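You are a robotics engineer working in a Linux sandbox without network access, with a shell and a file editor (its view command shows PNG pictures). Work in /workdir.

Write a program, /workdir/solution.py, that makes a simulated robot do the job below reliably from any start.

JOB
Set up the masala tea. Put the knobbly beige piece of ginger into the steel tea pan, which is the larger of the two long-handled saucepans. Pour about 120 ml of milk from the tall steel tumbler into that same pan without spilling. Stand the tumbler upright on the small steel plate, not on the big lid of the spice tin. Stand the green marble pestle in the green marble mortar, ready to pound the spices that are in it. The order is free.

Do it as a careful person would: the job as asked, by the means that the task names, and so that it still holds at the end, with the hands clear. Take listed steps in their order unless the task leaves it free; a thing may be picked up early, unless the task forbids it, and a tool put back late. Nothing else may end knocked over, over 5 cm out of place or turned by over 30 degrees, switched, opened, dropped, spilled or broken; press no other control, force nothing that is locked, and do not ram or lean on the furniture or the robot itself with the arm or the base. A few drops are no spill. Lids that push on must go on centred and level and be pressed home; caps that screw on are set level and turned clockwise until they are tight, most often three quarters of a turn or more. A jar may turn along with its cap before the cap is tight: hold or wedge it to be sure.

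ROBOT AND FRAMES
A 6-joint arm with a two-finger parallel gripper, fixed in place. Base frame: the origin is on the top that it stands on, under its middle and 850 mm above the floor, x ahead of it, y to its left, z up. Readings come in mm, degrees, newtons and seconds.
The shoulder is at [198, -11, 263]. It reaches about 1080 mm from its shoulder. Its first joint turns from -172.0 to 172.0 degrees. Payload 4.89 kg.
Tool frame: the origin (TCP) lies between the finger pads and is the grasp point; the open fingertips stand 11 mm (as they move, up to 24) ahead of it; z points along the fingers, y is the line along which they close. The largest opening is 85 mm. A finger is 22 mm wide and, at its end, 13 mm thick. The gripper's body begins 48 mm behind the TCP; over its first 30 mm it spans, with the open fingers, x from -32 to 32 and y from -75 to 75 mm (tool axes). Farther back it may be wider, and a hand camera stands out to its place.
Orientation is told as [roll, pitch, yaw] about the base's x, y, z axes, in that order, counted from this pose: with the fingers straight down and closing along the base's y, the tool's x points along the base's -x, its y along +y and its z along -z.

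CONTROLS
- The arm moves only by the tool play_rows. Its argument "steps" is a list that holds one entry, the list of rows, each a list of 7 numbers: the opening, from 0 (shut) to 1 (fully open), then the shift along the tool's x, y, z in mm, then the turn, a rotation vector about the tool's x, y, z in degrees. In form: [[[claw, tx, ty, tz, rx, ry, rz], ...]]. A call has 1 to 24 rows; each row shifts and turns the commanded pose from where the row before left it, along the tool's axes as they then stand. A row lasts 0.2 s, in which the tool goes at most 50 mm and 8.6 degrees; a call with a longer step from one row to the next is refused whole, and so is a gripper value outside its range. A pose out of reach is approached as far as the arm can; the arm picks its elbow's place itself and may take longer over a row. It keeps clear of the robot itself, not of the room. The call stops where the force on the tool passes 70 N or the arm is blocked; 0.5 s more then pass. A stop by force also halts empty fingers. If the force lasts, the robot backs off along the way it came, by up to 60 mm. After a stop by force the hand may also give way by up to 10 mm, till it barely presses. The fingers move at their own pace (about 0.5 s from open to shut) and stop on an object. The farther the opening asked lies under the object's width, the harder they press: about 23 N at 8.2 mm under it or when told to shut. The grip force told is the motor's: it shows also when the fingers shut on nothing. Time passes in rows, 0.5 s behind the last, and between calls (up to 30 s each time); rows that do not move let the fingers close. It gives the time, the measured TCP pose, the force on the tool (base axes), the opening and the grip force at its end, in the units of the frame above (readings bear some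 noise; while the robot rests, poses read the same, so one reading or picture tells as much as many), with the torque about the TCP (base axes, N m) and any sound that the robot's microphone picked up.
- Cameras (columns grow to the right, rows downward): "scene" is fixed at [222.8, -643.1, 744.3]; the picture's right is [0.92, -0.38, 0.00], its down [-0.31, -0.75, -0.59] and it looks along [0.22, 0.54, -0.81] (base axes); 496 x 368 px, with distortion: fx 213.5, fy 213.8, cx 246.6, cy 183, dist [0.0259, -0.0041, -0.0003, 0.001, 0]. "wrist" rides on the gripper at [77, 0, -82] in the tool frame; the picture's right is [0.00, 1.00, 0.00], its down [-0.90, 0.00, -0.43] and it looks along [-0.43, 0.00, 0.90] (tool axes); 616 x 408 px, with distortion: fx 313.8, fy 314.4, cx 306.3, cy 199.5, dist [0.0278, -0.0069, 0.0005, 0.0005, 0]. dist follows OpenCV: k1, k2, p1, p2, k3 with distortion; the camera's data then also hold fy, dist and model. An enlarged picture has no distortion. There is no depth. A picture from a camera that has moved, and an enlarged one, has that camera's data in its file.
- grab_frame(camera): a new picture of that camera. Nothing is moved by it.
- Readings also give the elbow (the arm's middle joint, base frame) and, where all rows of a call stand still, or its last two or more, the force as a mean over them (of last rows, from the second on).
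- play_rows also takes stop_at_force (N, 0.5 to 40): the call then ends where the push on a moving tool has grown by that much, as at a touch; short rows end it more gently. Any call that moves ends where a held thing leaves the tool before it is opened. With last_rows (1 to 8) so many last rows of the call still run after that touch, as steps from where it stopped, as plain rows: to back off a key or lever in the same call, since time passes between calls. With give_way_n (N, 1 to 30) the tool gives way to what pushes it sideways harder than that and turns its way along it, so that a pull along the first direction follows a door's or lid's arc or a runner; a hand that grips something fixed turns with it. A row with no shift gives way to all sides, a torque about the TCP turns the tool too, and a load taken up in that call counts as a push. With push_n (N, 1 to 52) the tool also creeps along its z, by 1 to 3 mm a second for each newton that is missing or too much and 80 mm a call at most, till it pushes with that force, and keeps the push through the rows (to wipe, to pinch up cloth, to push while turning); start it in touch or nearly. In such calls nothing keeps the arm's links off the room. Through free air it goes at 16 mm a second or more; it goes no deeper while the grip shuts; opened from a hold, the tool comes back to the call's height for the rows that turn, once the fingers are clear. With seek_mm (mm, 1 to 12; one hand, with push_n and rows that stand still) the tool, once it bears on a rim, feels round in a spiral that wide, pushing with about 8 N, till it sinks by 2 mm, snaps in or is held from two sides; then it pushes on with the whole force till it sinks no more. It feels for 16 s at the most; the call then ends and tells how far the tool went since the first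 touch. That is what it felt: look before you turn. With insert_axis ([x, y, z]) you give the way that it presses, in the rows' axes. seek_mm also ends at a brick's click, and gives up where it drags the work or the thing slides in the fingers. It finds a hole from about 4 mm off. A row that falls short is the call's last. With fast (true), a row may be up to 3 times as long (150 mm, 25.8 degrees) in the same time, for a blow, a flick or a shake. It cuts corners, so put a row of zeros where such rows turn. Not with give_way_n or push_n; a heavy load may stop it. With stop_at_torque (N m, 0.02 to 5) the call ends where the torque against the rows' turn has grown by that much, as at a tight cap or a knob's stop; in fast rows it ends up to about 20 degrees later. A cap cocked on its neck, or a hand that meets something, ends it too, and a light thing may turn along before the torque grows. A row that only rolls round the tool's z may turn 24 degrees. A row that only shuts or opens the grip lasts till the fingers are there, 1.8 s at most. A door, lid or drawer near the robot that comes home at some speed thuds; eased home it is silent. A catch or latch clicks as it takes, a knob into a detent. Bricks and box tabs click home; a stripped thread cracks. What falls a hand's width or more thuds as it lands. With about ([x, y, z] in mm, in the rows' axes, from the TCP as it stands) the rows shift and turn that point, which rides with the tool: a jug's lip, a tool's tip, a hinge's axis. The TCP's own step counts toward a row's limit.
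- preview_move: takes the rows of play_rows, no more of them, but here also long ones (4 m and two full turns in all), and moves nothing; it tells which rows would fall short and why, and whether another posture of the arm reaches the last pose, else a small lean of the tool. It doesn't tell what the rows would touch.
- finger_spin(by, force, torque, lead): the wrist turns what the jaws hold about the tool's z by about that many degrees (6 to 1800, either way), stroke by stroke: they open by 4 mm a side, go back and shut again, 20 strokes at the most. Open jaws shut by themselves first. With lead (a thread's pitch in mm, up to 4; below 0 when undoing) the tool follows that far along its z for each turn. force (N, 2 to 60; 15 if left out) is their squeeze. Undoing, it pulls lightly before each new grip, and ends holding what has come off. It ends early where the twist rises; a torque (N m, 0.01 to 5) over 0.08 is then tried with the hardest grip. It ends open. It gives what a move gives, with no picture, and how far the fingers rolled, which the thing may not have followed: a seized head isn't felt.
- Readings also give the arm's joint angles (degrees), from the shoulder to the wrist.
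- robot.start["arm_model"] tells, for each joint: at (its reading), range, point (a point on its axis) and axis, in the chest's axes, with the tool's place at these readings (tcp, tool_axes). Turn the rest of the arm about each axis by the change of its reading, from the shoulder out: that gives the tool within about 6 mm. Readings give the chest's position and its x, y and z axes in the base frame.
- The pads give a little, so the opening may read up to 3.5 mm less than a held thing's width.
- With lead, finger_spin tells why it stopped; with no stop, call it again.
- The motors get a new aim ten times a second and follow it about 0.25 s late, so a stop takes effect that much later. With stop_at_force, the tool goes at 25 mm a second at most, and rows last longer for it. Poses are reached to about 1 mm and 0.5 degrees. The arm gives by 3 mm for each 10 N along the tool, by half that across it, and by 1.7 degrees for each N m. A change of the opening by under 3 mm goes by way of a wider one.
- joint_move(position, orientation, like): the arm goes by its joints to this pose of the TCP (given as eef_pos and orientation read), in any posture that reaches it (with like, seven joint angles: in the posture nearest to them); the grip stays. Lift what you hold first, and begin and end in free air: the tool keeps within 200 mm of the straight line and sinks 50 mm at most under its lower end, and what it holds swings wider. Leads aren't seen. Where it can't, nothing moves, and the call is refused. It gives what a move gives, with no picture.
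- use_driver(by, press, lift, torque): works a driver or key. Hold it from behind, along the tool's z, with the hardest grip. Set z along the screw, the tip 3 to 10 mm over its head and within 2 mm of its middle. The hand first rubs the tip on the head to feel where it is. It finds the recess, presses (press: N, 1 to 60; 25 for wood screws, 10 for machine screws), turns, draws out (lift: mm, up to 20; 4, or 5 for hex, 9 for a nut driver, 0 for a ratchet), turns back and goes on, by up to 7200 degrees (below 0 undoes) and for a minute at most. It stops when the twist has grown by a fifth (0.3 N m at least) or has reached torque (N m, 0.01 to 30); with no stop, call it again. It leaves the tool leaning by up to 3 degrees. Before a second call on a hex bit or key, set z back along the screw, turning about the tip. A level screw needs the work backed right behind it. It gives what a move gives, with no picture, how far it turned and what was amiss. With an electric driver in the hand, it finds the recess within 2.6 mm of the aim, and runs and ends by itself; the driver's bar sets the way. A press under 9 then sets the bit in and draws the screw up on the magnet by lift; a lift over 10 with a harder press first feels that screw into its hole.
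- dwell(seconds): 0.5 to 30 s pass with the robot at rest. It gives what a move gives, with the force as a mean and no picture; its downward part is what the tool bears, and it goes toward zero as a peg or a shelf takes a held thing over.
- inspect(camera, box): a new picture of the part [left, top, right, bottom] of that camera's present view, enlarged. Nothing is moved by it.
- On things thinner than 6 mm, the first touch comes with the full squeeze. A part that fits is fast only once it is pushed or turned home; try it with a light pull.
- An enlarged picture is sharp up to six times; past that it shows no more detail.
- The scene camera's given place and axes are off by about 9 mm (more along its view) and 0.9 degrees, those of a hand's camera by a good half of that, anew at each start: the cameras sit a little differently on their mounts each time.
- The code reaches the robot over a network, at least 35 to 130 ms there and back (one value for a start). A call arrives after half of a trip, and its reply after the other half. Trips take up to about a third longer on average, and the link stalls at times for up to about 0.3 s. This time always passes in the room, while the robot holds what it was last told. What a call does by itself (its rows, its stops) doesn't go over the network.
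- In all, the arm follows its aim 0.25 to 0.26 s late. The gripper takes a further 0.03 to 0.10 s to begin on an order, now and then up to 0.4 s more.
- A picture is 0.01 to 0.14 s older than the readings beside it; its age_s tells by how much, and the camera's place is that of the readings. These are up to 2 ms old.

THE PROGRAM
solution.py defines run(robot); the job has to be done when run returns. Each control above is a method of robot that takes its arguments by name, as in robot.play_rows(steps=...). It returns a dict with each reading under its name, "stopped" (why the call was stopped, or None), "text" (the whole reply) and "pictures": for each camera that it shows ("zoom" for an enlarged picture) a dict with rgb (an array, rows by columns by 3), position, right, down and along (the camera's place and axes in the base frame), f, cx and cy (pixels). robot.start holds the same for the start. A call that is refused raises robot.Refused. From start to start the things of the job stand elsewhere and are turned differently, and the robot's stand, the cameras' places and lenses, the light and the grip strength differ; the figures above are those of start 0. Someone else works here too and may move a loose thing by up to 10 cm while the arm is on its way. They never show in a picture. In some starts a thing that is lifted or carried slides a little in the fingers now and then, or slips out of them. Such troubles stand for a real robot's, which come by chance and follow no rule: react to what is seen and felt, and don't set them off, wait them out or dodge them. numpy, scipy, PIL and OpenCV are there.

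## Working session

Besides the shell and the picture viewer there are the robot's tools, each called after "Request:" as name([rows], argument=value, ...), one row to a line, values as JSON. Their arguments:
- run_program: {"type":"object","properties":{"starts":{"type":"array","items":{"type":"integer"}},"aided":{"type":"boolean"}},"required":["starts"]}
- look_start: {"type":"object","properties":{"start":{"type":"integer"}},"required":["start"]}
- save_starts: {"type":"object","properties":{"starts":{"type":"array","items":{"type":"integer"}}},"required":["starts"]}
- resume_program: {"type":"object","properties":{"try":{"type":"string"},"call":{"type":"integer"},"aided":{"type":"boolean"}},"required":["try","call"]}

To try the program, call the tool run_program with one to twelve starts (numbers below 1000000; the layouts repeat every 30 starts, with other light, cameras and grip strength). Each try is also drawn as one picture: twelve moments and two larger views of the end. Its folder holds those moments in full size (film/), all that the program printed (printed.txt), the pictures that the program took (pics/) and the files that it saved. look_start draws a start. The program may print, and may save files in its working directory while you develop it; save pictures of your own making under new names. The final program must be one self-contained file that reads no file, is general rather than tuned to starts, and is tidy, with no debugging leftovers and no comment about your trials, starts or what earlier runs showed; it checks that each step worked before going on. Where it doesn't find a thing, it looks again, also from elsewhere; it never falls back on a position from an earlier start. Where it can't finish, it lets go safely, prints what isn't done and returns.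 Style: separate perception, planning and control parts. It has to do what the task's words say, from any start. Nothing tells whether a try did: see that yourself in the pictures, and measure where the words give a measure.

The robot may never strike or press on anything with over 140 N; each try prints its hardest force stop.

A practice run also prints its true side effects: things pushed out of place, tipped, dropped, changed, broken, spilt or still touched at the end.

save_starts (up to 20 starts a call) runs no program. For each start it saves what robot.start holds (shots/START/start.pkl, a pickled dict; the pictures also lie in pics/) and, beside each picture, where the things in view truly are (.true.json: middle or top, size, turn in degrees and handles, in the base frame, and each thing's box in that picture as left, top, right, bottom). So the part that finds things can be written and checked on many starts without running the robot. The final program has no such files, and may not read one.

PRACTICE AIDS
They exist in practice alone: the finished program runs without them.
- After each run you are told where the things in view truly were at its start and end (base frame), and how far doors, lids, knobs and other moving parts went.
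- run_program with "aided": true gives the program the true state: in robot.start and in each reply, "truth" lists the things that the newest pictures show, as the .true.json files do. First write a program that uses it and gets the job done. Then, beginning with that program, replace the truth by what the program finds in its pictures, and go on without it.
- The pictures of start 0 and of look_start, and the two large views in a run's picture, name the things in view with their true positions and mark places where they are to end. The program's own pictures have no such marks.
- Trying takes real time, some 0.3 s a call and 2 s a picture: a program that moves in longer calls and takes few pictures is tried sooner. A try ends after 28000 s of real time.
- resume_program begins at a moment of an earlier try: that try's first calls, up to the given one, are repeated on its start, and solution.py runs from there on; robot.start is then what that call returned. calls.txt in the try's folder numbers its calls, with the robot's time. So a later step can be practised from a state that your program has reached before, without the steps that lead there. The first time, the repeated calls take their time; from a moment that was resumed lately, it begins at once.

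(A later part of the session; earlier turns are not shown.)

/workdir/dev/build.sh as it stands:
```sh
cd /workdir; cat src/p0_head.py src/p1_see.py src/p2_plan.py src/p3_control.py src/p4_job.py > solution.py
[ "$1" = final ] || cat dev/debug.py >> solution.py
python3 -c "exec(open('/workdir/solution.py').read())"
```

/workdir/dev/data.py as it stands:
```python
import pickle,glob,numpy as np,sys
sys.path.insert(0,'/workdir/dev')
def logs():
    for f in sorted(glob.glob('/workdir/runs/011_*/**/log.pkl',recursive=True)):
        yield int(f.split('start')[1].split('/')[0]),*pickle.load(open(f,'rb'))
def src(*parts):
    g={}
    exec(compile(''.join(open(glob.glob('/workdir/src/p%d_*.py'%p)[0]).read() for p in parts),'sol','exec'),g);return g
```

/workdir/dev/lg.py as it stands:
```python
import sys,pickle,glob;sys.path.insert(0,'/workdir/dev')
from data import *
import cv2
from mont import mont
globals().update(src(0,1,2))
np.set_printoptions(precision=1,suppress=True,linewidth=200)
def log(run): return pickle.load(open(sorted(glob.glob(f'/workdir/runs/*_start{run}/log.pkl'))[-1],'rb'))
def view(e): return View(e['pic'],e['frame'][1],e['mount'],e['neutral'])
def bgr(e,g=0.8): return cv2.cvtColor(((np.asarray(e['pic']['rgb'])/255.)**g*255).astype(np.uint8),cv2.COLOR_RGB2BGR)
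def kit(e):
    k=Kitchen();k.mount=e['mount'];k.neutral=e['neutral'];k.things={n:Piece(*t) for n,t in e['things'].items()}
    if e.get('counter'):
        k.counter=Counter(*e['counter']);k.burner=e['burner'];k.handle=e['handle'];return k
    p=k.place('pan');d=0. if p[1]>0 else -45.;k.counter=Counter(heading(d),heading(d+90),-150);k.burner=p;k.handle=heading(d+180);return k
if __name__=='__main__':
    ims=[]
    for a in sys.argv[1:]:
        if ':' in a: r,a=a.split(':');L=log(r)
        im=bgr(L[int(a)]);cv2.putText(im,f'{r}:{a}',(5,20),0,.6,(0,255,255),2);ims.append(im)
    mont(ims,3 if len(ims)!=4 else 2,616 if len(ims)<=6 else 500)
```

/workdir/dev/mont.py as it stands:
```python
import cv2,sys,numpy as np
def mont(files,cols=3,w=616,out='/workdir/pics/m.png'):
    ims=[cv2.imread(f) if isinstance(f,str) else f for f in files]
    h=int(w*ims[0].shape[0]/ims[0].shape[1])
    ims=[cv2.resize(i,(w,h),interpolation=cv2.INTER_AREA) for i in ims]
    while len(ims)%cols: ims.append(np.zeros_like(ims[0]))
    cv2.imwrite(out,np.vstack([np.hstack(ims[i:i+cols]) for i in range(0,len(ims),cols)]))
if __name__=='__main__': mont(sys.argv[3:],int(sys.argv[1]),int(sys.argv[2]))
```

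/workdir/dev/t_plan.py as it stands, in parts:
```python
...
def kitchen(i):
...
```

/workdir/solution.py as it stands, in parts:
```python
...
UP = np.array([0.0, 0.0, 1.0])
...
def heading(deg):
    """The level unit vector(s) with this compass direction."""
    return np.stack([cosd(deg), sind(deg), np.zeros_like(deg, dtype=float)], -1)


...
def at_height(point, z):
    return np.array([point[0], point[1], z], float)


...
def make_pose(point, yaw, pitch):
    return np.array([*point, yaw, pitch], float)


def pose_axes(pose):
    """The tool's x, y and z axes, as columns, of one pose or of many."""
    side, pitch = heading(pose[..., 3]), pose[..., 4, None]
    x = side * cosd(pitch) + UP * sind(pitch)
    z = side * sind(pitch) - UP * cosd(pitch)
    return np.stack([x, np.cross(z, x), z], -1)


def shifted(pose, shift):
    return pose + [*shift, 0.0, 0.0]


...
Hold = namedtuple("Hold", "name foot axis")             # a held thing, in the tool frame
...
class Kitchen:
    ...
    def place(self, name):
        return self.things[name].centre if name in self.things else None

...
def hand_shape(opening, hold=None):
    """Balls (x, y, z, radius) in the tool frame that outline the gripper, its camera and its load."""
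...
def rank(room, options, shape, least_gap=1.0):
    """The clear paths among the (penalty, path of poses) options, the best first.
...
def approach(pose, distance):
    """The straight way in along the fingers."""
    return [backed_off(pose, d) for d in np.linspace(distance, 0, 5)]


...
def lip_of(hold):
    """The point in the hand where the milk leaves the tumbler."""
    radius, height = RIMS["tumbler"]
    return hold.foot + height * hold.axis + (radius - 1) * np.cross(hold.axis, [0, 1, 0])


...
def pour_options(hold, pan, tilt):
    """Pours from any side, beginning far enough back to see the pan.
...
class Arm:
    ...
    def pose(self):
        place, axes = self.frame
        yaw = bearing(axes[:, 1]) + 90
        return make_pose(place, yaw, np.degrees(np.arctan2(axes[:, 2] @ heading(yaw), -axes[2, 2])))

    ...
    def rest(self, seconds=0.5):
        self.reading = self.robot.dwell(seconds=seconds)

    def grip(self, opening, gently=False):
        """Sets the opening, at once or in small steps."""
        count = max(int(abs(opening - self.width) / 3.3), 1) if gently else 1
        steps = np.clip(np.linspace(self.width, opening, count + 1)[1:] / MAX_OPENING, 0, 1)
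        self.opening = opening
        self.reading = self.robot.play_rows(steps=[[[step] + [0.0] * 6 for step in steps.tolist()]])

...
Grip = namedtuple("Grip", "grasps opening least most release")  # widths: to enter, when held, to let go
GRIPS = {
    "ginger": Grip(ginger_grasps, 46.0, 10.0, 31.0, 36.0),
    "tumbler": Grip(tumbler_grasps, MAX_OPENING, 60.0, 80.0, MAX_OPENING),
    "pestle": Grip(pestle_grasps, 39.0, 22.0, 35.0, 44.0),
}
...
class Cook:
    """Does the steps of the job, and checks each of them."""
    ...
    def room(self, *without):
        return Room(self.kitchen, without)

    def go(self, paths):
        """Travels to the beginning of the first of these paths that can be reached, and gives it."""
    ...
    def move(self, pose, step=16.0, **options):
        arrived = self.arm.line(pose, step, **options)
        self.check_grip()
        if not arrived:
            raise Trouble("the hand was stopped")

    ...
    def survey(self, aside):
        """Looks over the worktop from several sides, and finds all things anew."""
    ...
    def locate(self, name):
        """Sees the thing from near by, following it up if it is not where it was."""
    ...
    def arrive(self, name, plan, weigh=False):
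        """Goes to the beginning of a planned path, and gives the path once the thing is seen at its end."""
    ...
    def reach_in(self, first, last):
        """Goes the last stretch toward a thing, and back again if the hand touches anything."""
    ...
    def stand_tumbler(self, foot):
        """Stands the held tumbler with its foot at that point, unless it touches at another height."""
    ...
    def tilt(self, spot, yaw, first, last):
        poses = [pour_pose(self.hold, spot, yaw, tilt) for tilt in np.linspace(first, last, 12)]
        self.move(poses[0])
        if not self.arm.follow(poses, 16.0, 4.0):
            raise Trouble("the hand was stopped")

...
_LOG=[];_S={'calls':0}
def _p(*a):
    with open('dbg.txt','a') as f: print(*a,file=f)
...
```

```bash
cd /workdir; grep -v "dwell" runs/018_start122/dbg.txt | cut -c1-200 | grep -v "confirm.*True" | head -90
```

```text
[26] survey dir-45.0 -146 h171 mortar [ 438.4 -381.6]; pan [563.5 -82.4]; tin [475.6 158.2]; tumbler [ 206.3 -289. ]; plate [ 442.8 -141.1]; cup [ 480.8 -275.6]; pestle [ 512.4 -456.7] -124; ginger [ 
[30] confirm pan False [563.5 -82.4 209. ] az0 el90 pic6
[34] confirm pan False [563.5 -82.4 209. ] az0 el90 pic7
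[38] confirm pan False [563.5 -82.4 209. ] az0 el90 pic8
[42] confirm pan False [563.5 -82.4 209. ] az0 el90 pic9
[46] confirm pan False [563.5 -82.4 209. ] az0 el90 pic10
[46] TROUBLE in locate the pan is not seen [ 629.6 -150.9  306.5  135.    55.5] 85.2 None
[65] survey dir-45.0 -146 h135 mortar [ 438.3 -381.5]; pan [ 827.6 -515.9]; tin [586.9 -20.4]; tumbler [ 206.4 -288.7]; plate [ 442.5 -141.9]; cup [ 480.4 -275.4]; pestle [ 512.6 -456.6] -124; ginger 
[85] take ginger [ 491.3 -608.    24.9  119.7    0. ] w20.5 hold foot[ 1.1  0.2 17.5] up90.0
[104] ginger_in_pan True
[111] miss [2.5 0.5] [ 332.8 -461.8  453.8   45.5   25.6]
[122] survey dir-45.0 -146 h136 mortar [ 438.  -381.5]; pan [ 827.1 -516. ]; tin [586.5 -20.7]; tumbler [ 206.2 -289. ]; plate [ 442.2 -141.9]; cup [ 480.2 -275.6]; pestle [ 512.4 -456.4] -124
[130] weigh 1.5 [108.1  79.8]
[140] take tumbler [ 208.5 -293.6   56.5  108.    80. ] w69.2 hold foot[-55.1   0.8  15. ] up79.8
[142] weigh 280.6 [108.1  79.7]
[144] find_held_tumbler hold foot[-54.6  -0.   16.2] up79.0 0.95 pic27
[144] take_tumbler milk 196
[148] miss [2.8 0.4] [ 611.  -417.5  310.7  -23.7   51. ]
[150] weigh 279.6 [-23.7  51. ]
[152] confirm pan False [ 827.1 -516.   209. ] az0 el90 pic28
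[156] confirm pan False [ 827.1 -516.   209. ] az0 el90 pic29
[160] confirm pan False [ 827.1 -516.   209. ] az0 el90 pic30
[164] confirm pan False [ 827.1 -516.   209. ] az0 el90 pic31
[168] confirm pan False [ 827.1 -516.   209. ] az0 el90 pic32
[172] confirm pan False [ 827.1 -516.   209. ] az0 el90 pic33
[172] TROUBLE in locate the pan is not seen [ 664.8 -638.5  287.9   37.    50.8] 61.2 None
[179] find_held_tumbler hold foot[51.4 -0.  93.2] up-2.5 0.19 pic34
[181] touch_down None [ 206.2 -288.3]
[182] stand_tumbler False
[203] survey dir-45.0 -146 h135 mortar [ 438.3 -381.6]; pan [ 826.7 -516. ]; tin [586.6 -20.9]; tumbler [ 209.6 -293.6]; plate [ 442.4 -141.9]; cup [ 480.6 -275.8]; pestle [ 512.5 -456.8] -124
[212] weigh -2.0 [108.   79.8]
[221] take tumbler [ 211.5 -298.9   56.5  108.    80. ] w69.3 hold foot[-54.6   0.2  14.9] up79.8
[223] weigh 284.0 [108.1  79.7]
[225] find_held_tumbler hold foot[-54.7   0.   16.1] up79.1 0.93 pic41
[225] take_tumbler milk 203
[231] weigh 278.1 [-23.7  51.3]
[235] find_held_tumbler hold foot[-55.    0.   16.5] up78.8 0.95 pic43
[239] find_held_tumbler hold foot[-54.9   0.   16.5] up78.8 0.98 pic44
[247] weigh 167.3 [-23.9  50.8]
[247] pour_once asked 120 extra 0.0 got 111 total 111
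[249] find_held_tumbler hold foot[-52.3   0.   19.3] up76.9 0.95 pic45
[249] tumbler_has_swung False
[253] weigh 166.3 [-23.9  48.7]
[257] find_held_tumbler hold foot[-52.1  -0.   19.4] up76.8 0.93 pic47
[261] find_held_tumbler hold foot[-52.1  -0.   19.3] up76.9 0.92 pic48
[269] weigh 161.3 [-23.9  48.9]
[269] pour_once asked 9 extra 0.0 got 5 total 116
[273] TROUBLE in go there is no clear way [ 279.6 -261.1   99.2   36.4   49. ] 67.5 None
[278] find_held_tumbler hold foot[-51.9  -0.   20.2] up76.7 0.89 pic50
[281] touch_down 0.18 [ 208.4 -297. ]
[283] stand_tumbler True
[287] miss [4.  0.5] [ 558.4 -242.1  452.6  165.4   25.7]
[303] survey dir-45.0 -146 h135 mortar [ 438.2 -381.3]; pan [ 827.  -516.2]; tin [586.3 -20.8]; tumbler [ 208.9 -297.6]; plate [ 442.2 -141.8]; cup [ 480.4 -275.6]; pestle [ 512.6 -456.9] -124
[306] miss [3.3 0.3] [ 193.2 -331.7  237.1   65.7   25.5]
[308] tumbler_on_plate False
[316] miss [2.6 0.3] [ 196.4 -331.8  236.1   66.4   25.4]
[329] take tumbler [ 210.5 -303.1   56.5  102.    80. ] w69.4 hold foot[-54.5   0.3  14.8] up79.8
[333] TROUBLE in go there is no clear way [ 290.7 -279.4   88.6   43.    52. ] 69.4 stopped in row 15: the force on the tool changed by as much as was asked; the commanded pose now lies on the row's l
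[338] find_held_tumbler hold foot[-54.4  -0.   16.4] up79.1 0.94 pic60
[341] touch_down 0.17 [ 210.  -298.3]
[343] stand_tumbler True
[364] survey dir-45.0 -146 h135 mortar [ 438.4 -381.3]; pan [ 826.7 -515.3]; tin [586.7 -20.9]; tumbler [ 209.5 -299.1]; plate [ 442.4 -141.5]; cup [ 480.6 -275.6]; pestle [ 512.3 -456.5] -124
[367] miss [4.2 0.4] [ 193.4 -334.   237.4   66.    25.5]
[369] tumbler_on_plate False
[388] take tumbler [ 211.  -304.5   56.5  102.    80. ] w70.2 hold foot[-54.7  -0.3  13.8] up79.9
[392] TROUBLE in go there is no clear way [ 289.9 -278.6   88.    42.8   51.9] 69.8 stopped in row 16: the force on the tool changed by as much as was asked; the commanded pose now lies on the row's l
[397] find_held_tumbler hold foot[-52.1  -0.   16.8] up79.1 0.93 pic70
[400] touch_down 0.13 [ 209.7 -298.6]
[402] stand_tumbler True
[406] miss [3.4 0.4] [ 579.7 -246.2  452.7  195.4   25.6]
[422] survey dir-45.0 -146 h136 mortar [ 438.2 -381.5]; pan [ 827.2 -516.2]; tumbler [ 210.  -299.2]; plate [ 442.2 -141.7]; cup [ 480.7 -275.8]; pestle [ 513.  -457.2] -125; ginger [517.8 -13.4]
[425] miss [3.2 0.4] [ 189.6 -330.1  236.1   55.6   25.2]
[427] tumbler_on_plate False
[439] miss [2.9 0.6] [ 233.1 -402.5   75.5  102.6   79.8]
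[448] take tumbler [ 211.7 -306.    56.5  102.    80. ] w69.2 hold foot[-54.1  -0.1  14.9] up79.5
[452] TROUBLE in go there is no clear way [ 290.5 -279.5   89.4   43.2   51.6] 69.2 stopped in row 15: the force on the tool changed by as much as was asked; the commanded pose now lies on the row's l
[457] find_held_tumbler hold foot[-53.8  -0.   17.3] up79.2 0.98 pic80
[460] touch_down 0.03 [ 210.4 -302. ]
[462] stand_tumbler True
[467] miss [3.7 0.1] [ 508.7 -233.   454.2  120.1   25.4]
[484] survey dir-45.0 -146 h135 mortar [ 438.3 -381.6]; pan [ 826.7 -515.8]; tin [586. -21.]; tumbler [ 209.9 -302.3]; plate [ 442.1 -141.6]; cup [ 480.5 -275.6]; pestle [ 512.2 -456.9] -125
[487] miss [3.5 0.2] [ 193.6 -334.7  235.1   60.5   25.6]
[489] tumbler_on_plate False
[509] take tumbler [ 211.5 -307.6   56.5  102.    80. ] w69.7 hold foot[-54.    0.3  14.5] up79.6
[513] TROUBLE in go there is no clear way [ 290.3 -278.    88.6   42.2   51.9] 68.9 stopped in row 16: the force on the tool changed by as much as was asked; the commanded pose now lies on the row's l
[518] find_held_tumbler hold foot[-53.8  -0.   17. ] up78.9 0.98 pic90
[521] touch_down 0.51 [ 209.2 -301.4]
[523] stand_tumbler True
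[542] survey dir-45.0 -146 h136 mortar [ 438.2 -381.5]; pan [ 826.7 -515.8]; tin [586.4 -20.8]; tumbler [ 208.7 -302.2]; plate [ 442.1 -141.6]; cup [ 480.3 -275.4]; pestle [ 512.6 -456.7] -124
[559] take pestle [ 497.9 -477.4   27.2   55.3   42. ] w29.4 hold foot[48.1 -0.8 60.1] up-47.7
```

```bash
cd /workdir; python3 dev/lg.py 120:18 19 20 21 22 122:27 28 29 30 31 33 34; for s in 121 123 141 148; do echo == $s; grep -v "dwell" runs/018_start$s/dbg.txt | cut -c1-200 | grep -v "confirm.*True" | grep -v "miss\|survey" ; done
```

```text
== 121
[40] plan_shove ginger 3 [ 631.3 -798.6   29.   125.6  -30. ] [ 563.8 -704.3   29.   125.6  -30. ]
[40] plan_shove ginger 3 [ 631.3 -798.6   29.   125.6  -30. ] [ 563.8 -704.3   29.   125.6  -30. ]
[64] confirm ginger False [ 556.2 -694.8    7. ] az122 el0 pic9
[84] take ginger [ 552.3 -702.8   24.9 -174.4    0. ] w20.4 hold foot[ 0.7  0.3 17.2] up90.0
[107] ginger_in_pan True
[138] weigh -3.0 [41.7 79.8]
[148] take tumbler [ 370.4 -344.8   56.5   42.    80. ] w69.1 hold foot[-55.3  -0.5  14.7] up79.7
[150] weigh 283.5 [41.7 79.7]
[152] find_held_tumbler hold foot[-55.3   0.   17.3] up78.5 0.85 pic21
[152] take_tumbler milk 203
[156] weigh 284.5 [-24.3  50.4]
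[160] find_held_tumbler hold foot[-74.3   0.   28.7] up73.5 0.47 pic23
[165] find_held_tumbler hold foot[-50.5  -0.   74.1] up56.8 0.50 pic24
[165] TROUBLE in pour_once the tumbler is not seen in the hand [ 786.4 -496.9  291.4  -24.2   43.3] 73.9 None
[172] find_held_tumbler hold foot[-68.6  -0.   39.1] up67.0 0.50 pic25
[174] TROUBLE in move the hand was stopped [ 370.  -344.9   84.8   41.5   78.4] 73.0 stopped in row 4: the force on the tool changed by as much as was asked; the commanded pose now lies on the row's l
[206] weigh -0.5 [41.6 79.6]
[216] take tumbler [ 368.8 -346.1   56.5   42.    80. ] w67.6 hold foot[-54.7   0.8  15.1] up79.9
[218] weigh 283.5 [41.6 79.9]
[220] find_held_tumbler hold foot[-54.9   0.   17.8] up78.8 0.83 pic32
[220] take_tumbler milk 201
[225] weigh 280.1 [-24.2  50.9]
[229] find_held_tumbler hold foot[-54.7   0.   16. ] up79.5 0.93 pic34
[233] find_held_tumbler hold foot[-54.6   0.   15.7] up79.5 0.98 pic35
[244] weigh 159.8 [-24.2  50.9]
[244] pour_once asked 120 extra 0.0 got 120 total 120
[254] find_held_tumbler hold foot[-45.    0.   17.4] up77.5 0.71 pic37
[258] touch_down 3.49 [ 417.  -157.7]
[260] stand_tumbler True
[268] tumbler_on_plate True
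[307] take pestle [ 340.3 -528.4   27.2  -17.5   42. ] w29.4 hold foot[48.9 -0.3 59.5] up-48.2
[317] touch_down 54.57 [ 464.8 -488.2]
[322] touch_down 21.50 [ 461.4 -438.9]
[324] rub 21.14
[327] rub 19.24
[330] rub 17.76
[332] rub 17.06
[332] bed_pestle True
[345] find_pestle_in_mortar [ 474.3 -443.2   68.5] az0 el90 0.05 pic48
[345] pestle_stands True
== 123
[47] take ginger [ 635.2 -691.9   26.2 -175.7   -8. ] w20.3 hold foot[ 1.  -0.7 17.9] up82.2
[69] ginger_in_pan True
[97] weigh -1.5 [60. 80.]
[106] take tumbler [ 320.  -258.9   56.5   60.    80. ] w69.9 hold foot[-54.8   0.3  14.2] up80.0
[108] weigh 283.5 [60. 80.]
[110] find_held_tumbler hold foot[-54.8  -0.   16.8] up78.8 0.86 pic18
[110] take_tumbler milk 202
[115] weigh 279.6 [-23.7  50.7]
[119] find_held_tumbler hold foot[-55.5  -0.   14.9] up79.0 0.95 pic20
[123] find_held_tumbler hold foot[-55.4  -0.   14.9] up78.8 0.89 pic21
[131] weigh 179.1 [-24.   50.6]
[131] pour_once asked 120 extra 0.0 got 100 total 100
[133] find_held_tumbler hold foot[-53.8  -0.   18.7] up76.7 0.92 pic22
[133] tumbler_has_swung False
[137] weigh 171.7 [-24.   48.4]
[141] find_held_tumbler hold foot[-53.7  -0.   19. ] up76.5 0.92 pic24
[145] find_held_tumbler hold foot[-54.3  -0.   18.8] up76.8 0.82 pic25
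[153] weigh 160.8 [-23.9  48.6]
[153] pour_once asked 20 extra 0.0 got 11 total 111
[155] find_held_tumbler hold foot[-49.3  -0.   19.8] up76.0 0.95 pic26
[155] tumbler_has_swung False
[159] weigh 160.3 [-23.9  47.7]
[163] find_held_tumbler hold foot[-48.8  -0.   20. ] up76.0 0.94 pic28
[167] find_held_tumbler hold foot[-49.4  -0.   19.9] up76.1 0.81 pic29
[176] weigh 159.3 [-23.9  47.7]
[176] pour_once asked 9 extra 0.0 got 1 total 112
[178] find_held_tumbler hold foot[-49.1  -0.   20.1] up76.0 0.95 pic30
[178] tumbler_has_swung False
[182] weigh 155.4 [-23.9  47.7]
[186] find_held_tumbler hold foot[-49.   -0.   19.9] up76.0 0.96 pic32
[190] find_held_tumbler hold foot[-49.6  -0.   20.1] up76.1 0.80 pic33
[199] weigh 154.9 [-24.   47.6]
[199] pour_once asked 8 extra 1.2 got 0 total 113
[201] find_held_tumbler hold foot[-49.2  -0.   20.1] up76.1 0.94 pic34
[201] tumbler_has_swung False
[205] weigh 149.9 [-24.   47.6]
[209] find_held_tumbler hold foot[-49.   -0.   20.1] up76.0 0.94 pic36
[214] find_held_tumbler hold foot[-49.4  -0.   20. ] up76.2 0.83 pic37
[223] weigh 147.5 [-24.1  47.4]
[223] pour_once asked 7 extra 2.4 got 2 total 115
[233] find_held_tumbler hold foot[-42.6  -0.   22. ] up75.2 0.83 pic39
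[236] touch_down 3.82 [293.3 -89.5]
[238] stand_tumbler True
[242] confirm tumbler False [295.2 -90.2 108.5] az0 el90 pic40
[251] tumbler_on_plate True
[278] plan_shove pestle 4 [ 563.7 -556.6   28.4   90.9   21. ] [ 564.7 -621.6   28.4   90.9   21. ]
[278] plan_shove pestle 4 [ 563.7 -556.6   28.4   90.9   21. ] [ 564.7 -621.6   28.4   90.9   21. ]
[306] take pestle [ 563.8 -602.9   28.4   92.    28. ] w29.6 hold foot[59.8  0.6 47. ] up-61.5
[317] touch_down 54.22 [ 496.3 -536. ]
[322] touch_down 21.42 [ 481.2 -490.8]
[324] rub 21.72
[326] rub 19.92
[329] rub 17.69
[331] rub 17.09
[331] bed_pestle True
[343] find_pestle_in_mortar [ 494.5 -492.8   68.5] az0 el90 0.05 pic53
[343] pestle_stands True
== 141
[53] take ginger [ 600.2 -384.7   27.   152.5  -16. ] w25.8 hold foot[ 2.9 -0.1 20.4] up73.3
[73] ginger_in_pan True
[101] weigh -1.5 [59.8 79.7]
[109] take tumbler [ 268.5 -292.5   56.5   60.    80. ] w70.0 hold foot[-54.9  -0.3  15.3] up79.7
[111] weigh 282.1 [59.9 80. ]
[113] find_held_tumbler hold foot[-54.8   0.   16.2] up78.5 0.89 pic18
[113] take_tumbler milk 200
[118] weigh 281.6 [-6.3 50.7]
[122] find_held_tumbler hold foot[-54.6   0.   15.8] up78.7 0.92 pic20
[126] find_held_tumbler hold foot[-54.3   0.   16. ] up78.5 0.91 pic21
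[134] weigh 159.8 [-6.1 50.5]
[134] pour_once asked 120 extra 0.0 got 122 total 122
[144] find_held_tumbler hold foot[-54.6   0.   16.3] up78.0 0.83 pic23
[147] touch_down 4.32 [ 349.2 -148.3]
[149] stand_tumbler True
[159] tumbler_on_plate True
[198] take pestle [ 528.4 -510.1   27.2   91.5   42. ] w29.3 hold foot[53.5 -0.1 62.7] up-48.0
[207] touch_down 55.52 [ 299.7 -426.5]
[213] touch_down 21.14 [ 342.4 -411.9]
[215] rub 21.76
[217] rub 20.16
[219] rub 19.48
[222] rub 17.64
[226] touch_down 20.96 [ 352.8 -411.5]
[228] rub 20.24
[230] rub 19.76
[233] rub 18.06
[235] rub 17.34
[235] bed_pestle True
[249] find_pestle_in_mortar [ 352.  -426.6   68.5] az0 el90 0.06 pic34
[249] pestle_stands True
== 148
[46] take ginger [ 495.5 -642.9   24.9  108.5    0. ] w20.1 hold foot[-0.  -0.6 17.6] up90.2
[65] ginger_in_pan True
[91] weigh -4.0 [54.  80.1]
[100] take tumbler [ 300.6 -389.6   56.5   54.    80. ] w67.9 hold foot[-55.    0.7  14.7] up80.1
[102] weigh 281.6 [54. 80.]
[104] find_held_tumbler hold foot[-54.9  -0.   14.5] up79.1 0.88 pic18
[104] take_tumbler milk 202
[108] weigh 282.1 [-23.7  51.1]
[112] find_held_tumbler hold foot[-50.9  -0.   15.9] up78.0 0.99 pic20
[116] find_held_tumbler hold foot[-51.   -0.   16.3] up77.8 0.99 pic21
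[124] weigh 163.3 [-24.1  50.6]
[124] pour_once asked 120 extra 0.0 got 119 total 119
[132] find_held_tumbler hold foot[-42.7  -0.   17.7] up77.6 0.67 pic23
[135] touch_down 3.17 [ 347.6 -170.5]
[137] stand_tumbler True
[141] confirm tumbler False [ 350.3 -171.   108.5] az0 el90 pic24
[149] tumbler_on_plate True
[185] take pestle [ 578.5 -414.6   27.2 -121.1   42. ] w29.7 hold foot[49.1 -0.1 59.2] up-48.1
[196] touch_down 56.08 [ 355.2 -540.1]
[201] touch_down 22.00 [ 399.5 -531. ]
[203] rub 22.50
[205] rub 22.20
[207] rub 22.20
[209] rub 21.90
[213] touch_down 20.10 [ 404.7 -531.4]
[215] rub 19.12
[217] rub 18.02
[220] rub 17.73
[222] rub 17.20
[222] bed_pestle True
[234] find_pestle_in_mortar [ 405.4 -545.7   68.5] az0 el90 0.05 pic35
[234] pestle_stands True
```

View /workdir/pics/m.png

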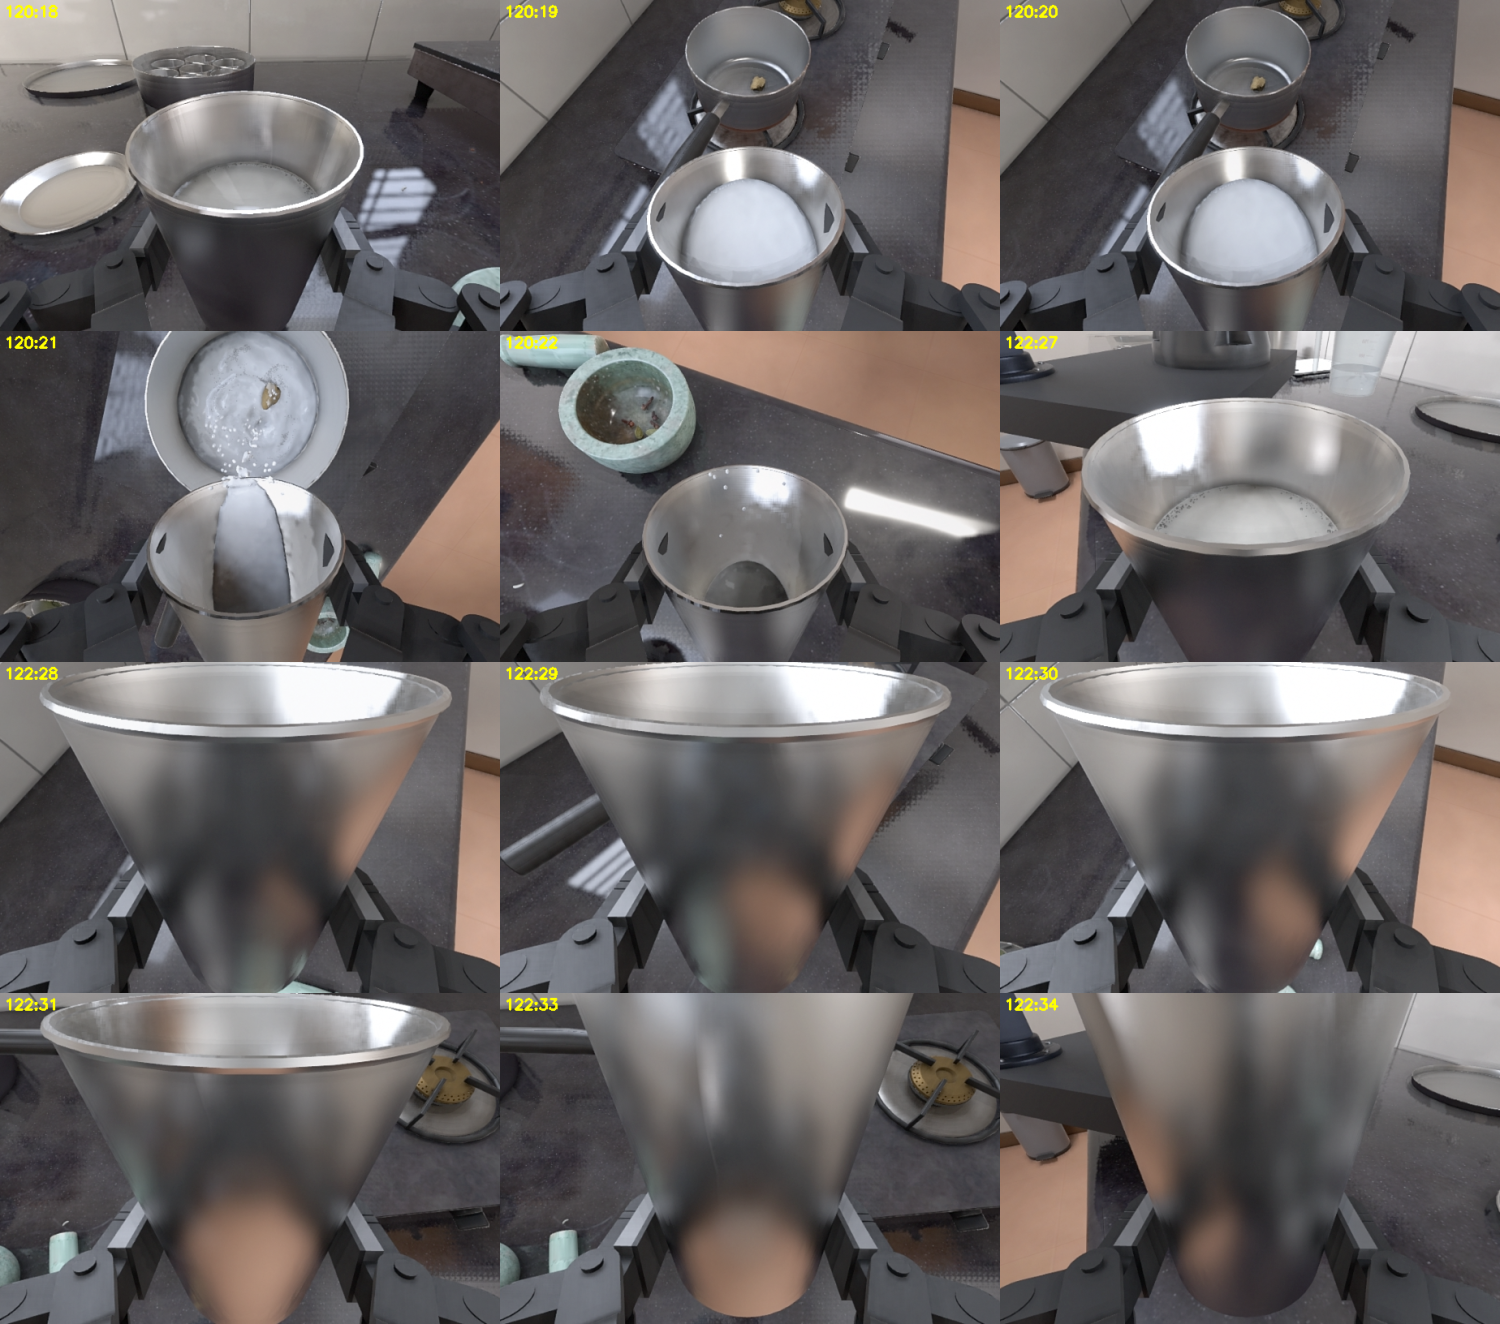

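```bash
cd /workdir; python3 dev/lg.py 121:21 22 23 24 25 122:32 123:21 22 26 39 148:18 23; python3 - <<'E'
import sys;sys.path.insert(0,'/workdir/dev')
from lg import *
for s in (120,121,122,123,141,148,92,93,94):
    print(s,[(i,e['call'],e.get('width')) for i,e in enumerate(log(s)) if e['hold'] and e['hold'][0]=='tumbler'])
E
sed -n 140,182p runs/018_start122/calls.txt | tr '\n' ';'
```

```text
120 [(18, 106, 70.0), (19, 112, 73.6), (20, 114, 73.6), (21, 118, 73.6), (22, 126, 72.5)]
121 [(21, 152, 69.1), (22, 158, 73.9), (23, 160, 73.9), (24, 165, 73.9), (25, 172, 73.0), (32, 220, 67.6), (33, 227, 67.6), (34, 229, 67.6), (35, 233, 67.6), (36, 249, 66.8), (37, 254, 66.5)]
122 [(27, 144, 69.2), (28, 152, 64.0), (29, 156, 64.0), (30, 160, 64.0), (31, 164, 64.0), (32, 168, 63.2), (33, 172, 61.2), (34, 179, 61.2), (41, 225, 69.3), (42, 233, 69.3), (43, 235, 69.3), (44, 239, 69.3), (45, 249, 67.5), (46, 255, 67.5), (47, 257, 67.5), (48, 261, 67.5), (49, 273, 67.5), (50, 278, 67.5), (59, 333, 69.4), (60, 338, 69.4), (69, 392, 69.8), (70, 397, 68.7), (79, 452, 69.2), (80, 457, 69.2), (89, 513, 68.9), (90, 518, 68.9)]
123 [(18, 110, 69.9), (19, 117, 69.9), (20, 119, 69.9), (21, 123, 69.9), (22, 133, 67.9), (23, 139, 67.9), (24, 141, 67.9), (25, 145, 67.9), (26, 155, 67.4), (27, 161, 67.4), (28, 163, 67.4), (29, 167, 67.4), (30, 178, 67.4), (31, 184, 67.4), (32, 186, 67.4), (33, 190, 67.4), (34, 201, 67.4), (35, 207, 67.4), (36, 209, 67.4), (37, 214, 67.4), (38, 228, 66.9), (39, 233, 66.2)]
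141 [(18, 113, 70.0), (19, 120, 70.0), (20, 122, 70.0), (21, 126, 70.0), (22, 139, 70.0), (23, 144, 70.0)]
148 [(18, 104, 67.9), (19, 110, 67.7), (20, 112, 67.7), (21, 116, 67.7), (22, 128, 66.6), (23, 132, 66.0)]
92 []
93 []
94 []
140 281.4 s play_rows;141 312.0 s dwell;142 342.5 s dwell;143 343.6 s dwell;144 343.6 s grab_frame;145 344.4 s preview_move;146 347.9 s play_rows;147 352.0 s play_rows;148 353.0 s dwell;149 383.6 s dwell;150 414.1 s dwell;151 415.2 s dwell;152 415.2 s grab_frame;153 415.5 s preview_move;154 417.0 s play_rows;155 418.0 s dwell;156 418.1 s grab_frame;157 418.4 s preview_move;158 420.5 s play_rows;159 421.6 s dwell;160 421.6 s grab_frame;161 422.0 s preview_move;162 425.3 s play_rows;163 426.4 s dwell;164 426.4 s grab_frame;165 426.7 s preview_move;166 430.1 s play_rows;167 431.1 s dwell;168 431.2 s grab_frame;169 431.6 s preview_move;170 435.2 s play_rows;171 436.2 s dwell;172 436.2 s grab_frame;173 437.4 s dwell;174 437.7 s preview_move;175 441.0 s play_rows;176 442.1 s dwell;177 445.5 s play_rows;178 446.6 s dwell;179 446.6 s grab_frame;180 449.6 s play_rows;181 454.8 s play_rows;182 456.3 s play_rows;
```

View /workdir/pics/m.png

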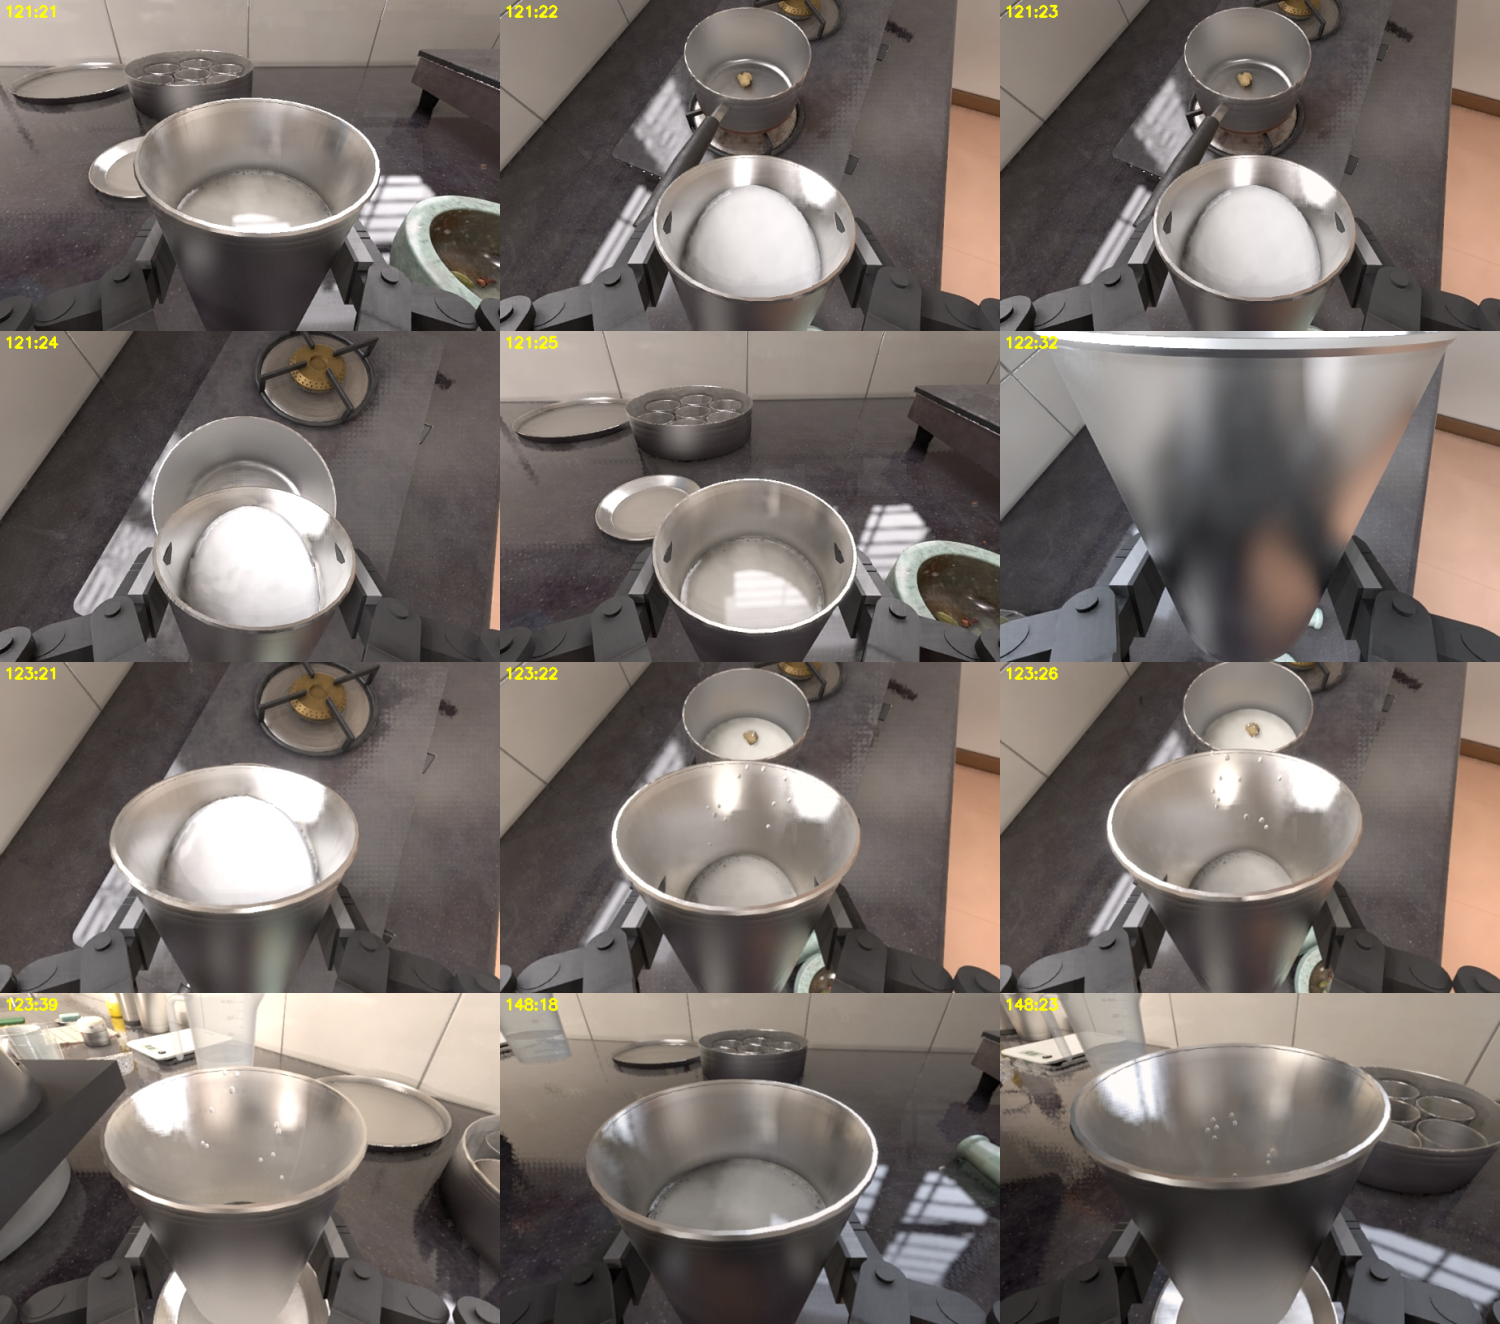

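```bash
cd /workdir; cat > dev/x_grip.py <<'E'

def _true_hold(c,tag):
    r=c.robot.r.grab_frame(camera='wrist');T=r.get('truth') or []
    T=T['things'] if isinstance(T,dict) else T
    for x in T:
        if x['name']=='tall steel tumbler':
            P,A=c.arm.frame;loc=A.T@(np.array(x['centre'])-P)
            _p('  ',tag,'mid',loc,'tilt',x.get('tilt'),'hand',round(80-c.arm.pose[4],1),'yaw',x.get('yaw'),'w',c.arm.width,'N',c.arm.reading['gripper_force'])
            _LOG.append(dict(pic=r['pictures']['wrist'],frame=c.arm.frame,mount=c.kitchen.mount.copy(),neutral=c.kitchen.neutral,things={},hold=c.hold and tuple(c.hold),call=_S['calls'],width=c.arm.width,truth=x,first=_S.get('first')))
            return loc
def _run(robot):
    c=Cook(robot);k=c.kitchen;c.survey(0);c.locate('pan')
    Cook.see_tumbler_in_hand=lambda s:True
    for depth,under in ((48,None),(48,5.0),(34,5.0),(34,None)):
        def gr(rim): return [(0,approach(make_pose(rim.centre-depth*UP-5*heading(y),y,80),100)) for y in np.arange(0.,360,6)]
        GRIPS['tumbler']=Grip(gr,85.,55.,80.,85.)
        c.locate('tumbler');path=c.arrive('tumbler',lambda:rank(c.room('tumbler'),gr(k.things['tumbler']),hand_shape(85)))
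        c.reach_in(path[0],path[-1]);centre,axis=k.things.pop('tumbler');place,axes=c.arm.frame;foot=centre-104.5*UP
        _p('VARIANT',depth,under)
        dia=2*(30+0.0928*(104.5-depth+11))
        if under:
            c.arm.grip(dia-under-2,gently=True);c.arm.rest()
        else:
            c.arm.grip(60,gently=True);c.arm.grip(0.)
        c.hold=Hold('tumbler',axes.T@(foot-place),axes.T@axis);c.taken_from=(foot,path);_S['first']=(tuple(c.hold),c.arm.width)
        l0=_true_hold(c,'grip');h0=c.hold
        up=shifted(path[-1],45*UP);c.move(up,8.)
        try:
          for trip in range(4):
            P=c.go(rank(c.room(),[(a,[shifted(q,30*UP) for q in b]) for a,b in pour_options(c.hold,k.place('pan'),74)],hand_shape(72,c.hold)));_true_hold(c,'pan ')
            spot=at_height(P[-1,:3]+pose_axes(P[-1])@lip_of(c.hold),239)
            c.tilt(spot,P[0,3],28,38);c.tilt(spot,P[0,3],38,28);c.move(P[0]);_true_hold(c,'tilt')
            c.go([np.array([up])]);l=_true_hold(c,'home')
            if l is not None and abs(l[0]-l0[0])>18: break
        except Trouble as e: _p('x',e)
        l=_true_hold(c,'end ');c.hold=h0._replace(foot=h0.foot+(l-l0)*[1,0,1])
        if not c.stand_tumbler(foot): _p('cannot');return
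E
sh dev/build.sh; cat dev/x_grip.py >> solution.py
```

```text
(no output)
```

Request:
run_program(starts=[122,123,121,141], aided=true)

```text
start 122: the program crashed; ended at 68 s after 46 calls; force stops 0; side effects: none; picture: runs/019_start122/film.png
truly, at the start (base frame, mm): ginger piece middle [492.0, -609.0, 7.0], turned -59.0 degrees; steel tea pan middle [772.0, -461.0, 176.0], turned 135.0 degrees; tall steel tumbler middle [207.0, -289.0, 53.0], turned -143.0 degrees; small steel plate middle [443.0, -141.0, 7.0], turned -139.0 degrees; marble pestle middle [513.0, -455.0, 15.0], turned -125.0 degrees; marble mortar middle [439.0, -382.0, 27.0], turned 141.0 degrees
truly, at the end (base frame, mm): ginger piece middle [492.0, -609.0, 7.0], turned -59.0 degrees; steel tea pan middle [772.0, -461.0, 176.0], turned 135.0 degrees; tall steel tumbler middle [207.0, -289.0, 53.0], turned -143.0 degrees; small steel plate middle [443.0, -141.0, 7.0], turned -139.0 degrees; marble pestle middle [513.0, -455.0, 15.0], turned -125.0 degrees; marble mortar middle [439.0, -382.0, 27.0], turned 141.0 degrees; cloves cup middle [604.0, -85.0, 23.0], turned -45.0 degrees; clove middle [593.0, -94.0, 10.0], turned -44.0 degrees; clove middle [602.0, -90.0, 10.0], turned 137.0 degrees; clove middle [606.0, -81.0, 10.0], turned -48.0 degrees; clove middle [615.0, -77.0, 10.0], turned 131.0 degrees; fennel cup middle [651.0, -38.0, 23.0], turned -45.0 degrees; cardamom cup middle [540.0, -68.0, 23.0], turned -45.0 degrees; black pepper cup middle [587.0, -21.0, 23.0], turned -45.0 degrees; cardamom pod middle [537.0, -72.0, 11.0], turned 130.0 degrees; cardamom pod middle [551.0, -58.0, 11.0], turned 133.0 degrees
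truly, parts that move: left burner knob turns from 0 (shut) to 165 (open) degrees: 0 at the start, 0 to 0 on the way, 0 at the end
calls 46 pics 11 cpu 13 t 68.0
Traceback (most recent call last):
  File "solution.py", line 1847, in run
    try: _run(_Counted(robot))
         ~~~~^^^^^^^^^^^^^^^^^
  File "solution.py", line 1861, in _run
    c=Cook(robot);k=c.kitchen;c.survey(0);c.locate('pan')
                                          ~~~~~~~~^^^^^^^
  File "solution.py", line 1797, in g
    try: r=f(*a,**k)
           ~^^^^^^^^
  File "solution.py", line 1414, in locate
    raise Trouble(f"the {name} is not seen")
<run_path>.Trouble: the pan is not seen

start 123: the program ran to its end; ended at 587 s after 363 calls; force stops 0; side effects: none; picture: runs/019_start123/film.png
truly, at the start (base frame, mm): ginger piece middle [638.0, -692.0, 7.0], turned 7.0 degrees; steel tea pan middle [772.0, -461.0, 176.0], turned 135.0 degrees; tall steel tumbler middle [323.0, -256.0, 53.0], turned 129.0 degrees; small steel plate middle [295.0, -90.0, 7.0], turned 60.0 degrees; marble pestle middle [562.0, -513.0, 15.0], turned -89.0 degrees; marble mortar middle [497.0, -493.0, 27.0], turned -45.0 degrees
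truly, at the end (base frame, mm): ginger piece middle [638.0, -692.0, 7.0], turned 7.0 degrees; steel tea pan middle [772.0, -461.0, 176.0], turned 135.0 degrees; tall steel tumbler middle [318.0, -261.0, 53.0], turned 141.0 degrees; small steel plate middle [295.0, -90.0, 7.0], turned 60.0 degrees; marble pestle middle [562.0, -513.0, 15.0], turned -89.0 degrees; marble mortar middle [497.0, -493.0, 27.0], turned -45.0 degrees; small steel cup middle [481.0, -276.0, 15.0], turned -45.0 degrees; peppercorn middle [485.0, -263.0, 6.0], turned -41.0 degrees; peppercorn middle [494.0, -271.0, 6.0], turned -88.0 degrees; cardamom cup middle [540.0, -68.0, 23.0], turned -45.0 degrees; cloves cup middle [604.0, -85.0, 23.0], turned -45.0 degrees; cumin cup middle [523.0, -4.0, 23.0], turned -45.0 degrees
truly, parts that move: left burner knob turns from 0 (shut) to 165 (open) degrees: 0 at the start, 0 to 0 on the way, 0 at the end; right burner knob turns from 0 (shut) to 165 (open) degrees: 0 at the start, 0 to 0 on the way, 0 at the end
calls 307 pics 71 cpu 39 t 586.6

start 121: the program ran to its end; ended at 616 s after 380 calls; force stops 0; side effects: none; picture: runs/019_start121/film.png
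truly, at the start (base frame, mm): ginger piece middle [616.0, -776.0, 7.0], turned -55.0 degrees; steel tea pan middle [772.0, -461.0, 176.0], turned 135.0 degrees; tall steel tumbler middle [374.0, -341.0, 53.0], turned -118.0 degrees; small steel plate middle [417.0, -154.0, 7.0], turned -178.0 degrees; marble pestle middle [364.0, -536.0, 15.0], turned 163.0 degrees; marble mortar middle [475.0, -442.0, 27.0], turned -31.0 degrees
truly, at the end (base frame, mm): ginger piece middle [616.0, -776.0, 7.0], turned -55.0 degrees; steel tea pan middle [772.0, -461.0, 176.0], turned 135.0 degrees; tall steel tumbler middle [376.0, -343.0, 53.0], turned -123.0 degrees; small steel plate middle [417.0, -154.0, 7.0], turned -178.0 degrees; marble pestle middle [364.0, -536.0, 15.0], turned 163.0 degrees; marble mortar middle [475.0, -442.0, 27.0], turned -31.0 degrees; small steel cup middle [481.0, -276.0, 15.0], turned -45.0 degrees; cardamom cup middle [540.0, -68.0, 23.0], turned -45.0 degrees
truly, parts that move: left burner knob turns from 0 (shut) to 165 (open) degrees: 0 at the start, 0 to 0 on the way, 0 at the end; right burner knob turns from 0 (shut) to 165 (open) degrees: 0 at the start, 0 to 0 on the way, 0 at the end
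calls 324 pics 71 cpu 37 t 616.0

start 141: the program ran to its end; ended at 593 s after 375 calls; force stops 0; side effects: none; picture: runs/019_start141/film.png
truly, at the start (base frame, mm): ginger piece middle [604.0, -386.0, 7.0], turned -98.0 degrees; steel tea pan middle [737.0, -425.0, 176.0], turned 135.0 degrees; tall steel tumbler middle [270.0, -289.0, 53.0], turned 37.0 degrees; small steel plate middle [351.0, -148.0, 7.0], turned -171.0 degrees; marble pestle middle [527.0, -478.0, 15.0], turned -89.0 degrees; marble mortar middle [345.0, -424.0, 27.0], turned -167.0 degrees
truly, at the end (base frame, mm): ginger piece middle [604.0, -386.0, 7.0], turned -98.0 degrees; steel tea pan middle [737.0, -425.0, 176.0], turned 135.0 degrees; tall steel tumbler middle [271.0, -283.0, 53.0], turned 164.0 degrees; small steel plate middle [351.0, -148.0, 7.0], turned -171.0 degrees; marble pestle middle [527.0, -478.0, 15.0], turned -89.0 degrees; marble mortar middle [345.0, -424.0, 27.0], turned -167.0 degrees; clove middle [350.0, -412.0, 19.0], turned -35.0 degrees; cardamom pod middle [349.0, -433.0, 20.0], turned 143.0 degrees; clove middle [356.0, -419.0, 19.0], turned -9.0 degrees; cardamom pod middle [362.0, -425.0, 20.0], turned 36.0 degrees; small steel cup middle [449.0, -240.0, 15.0], turned -45.0 degrees; rice grain middle [513.0, -358.0, 1.0], turned 171.0 degrees
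truly, parts that move: left burner knob turns from 0 (shut) to 165 (open) degrees: 0 at the start, 0 to 0 on the way, 0 at the end; right burner knob turns from 0 (shut) to 165 (open) degrees: 0 at the start, 0 to 0 on the way, 0 at the end
calls 319 pics 71 cpu 43 t 593.0
```

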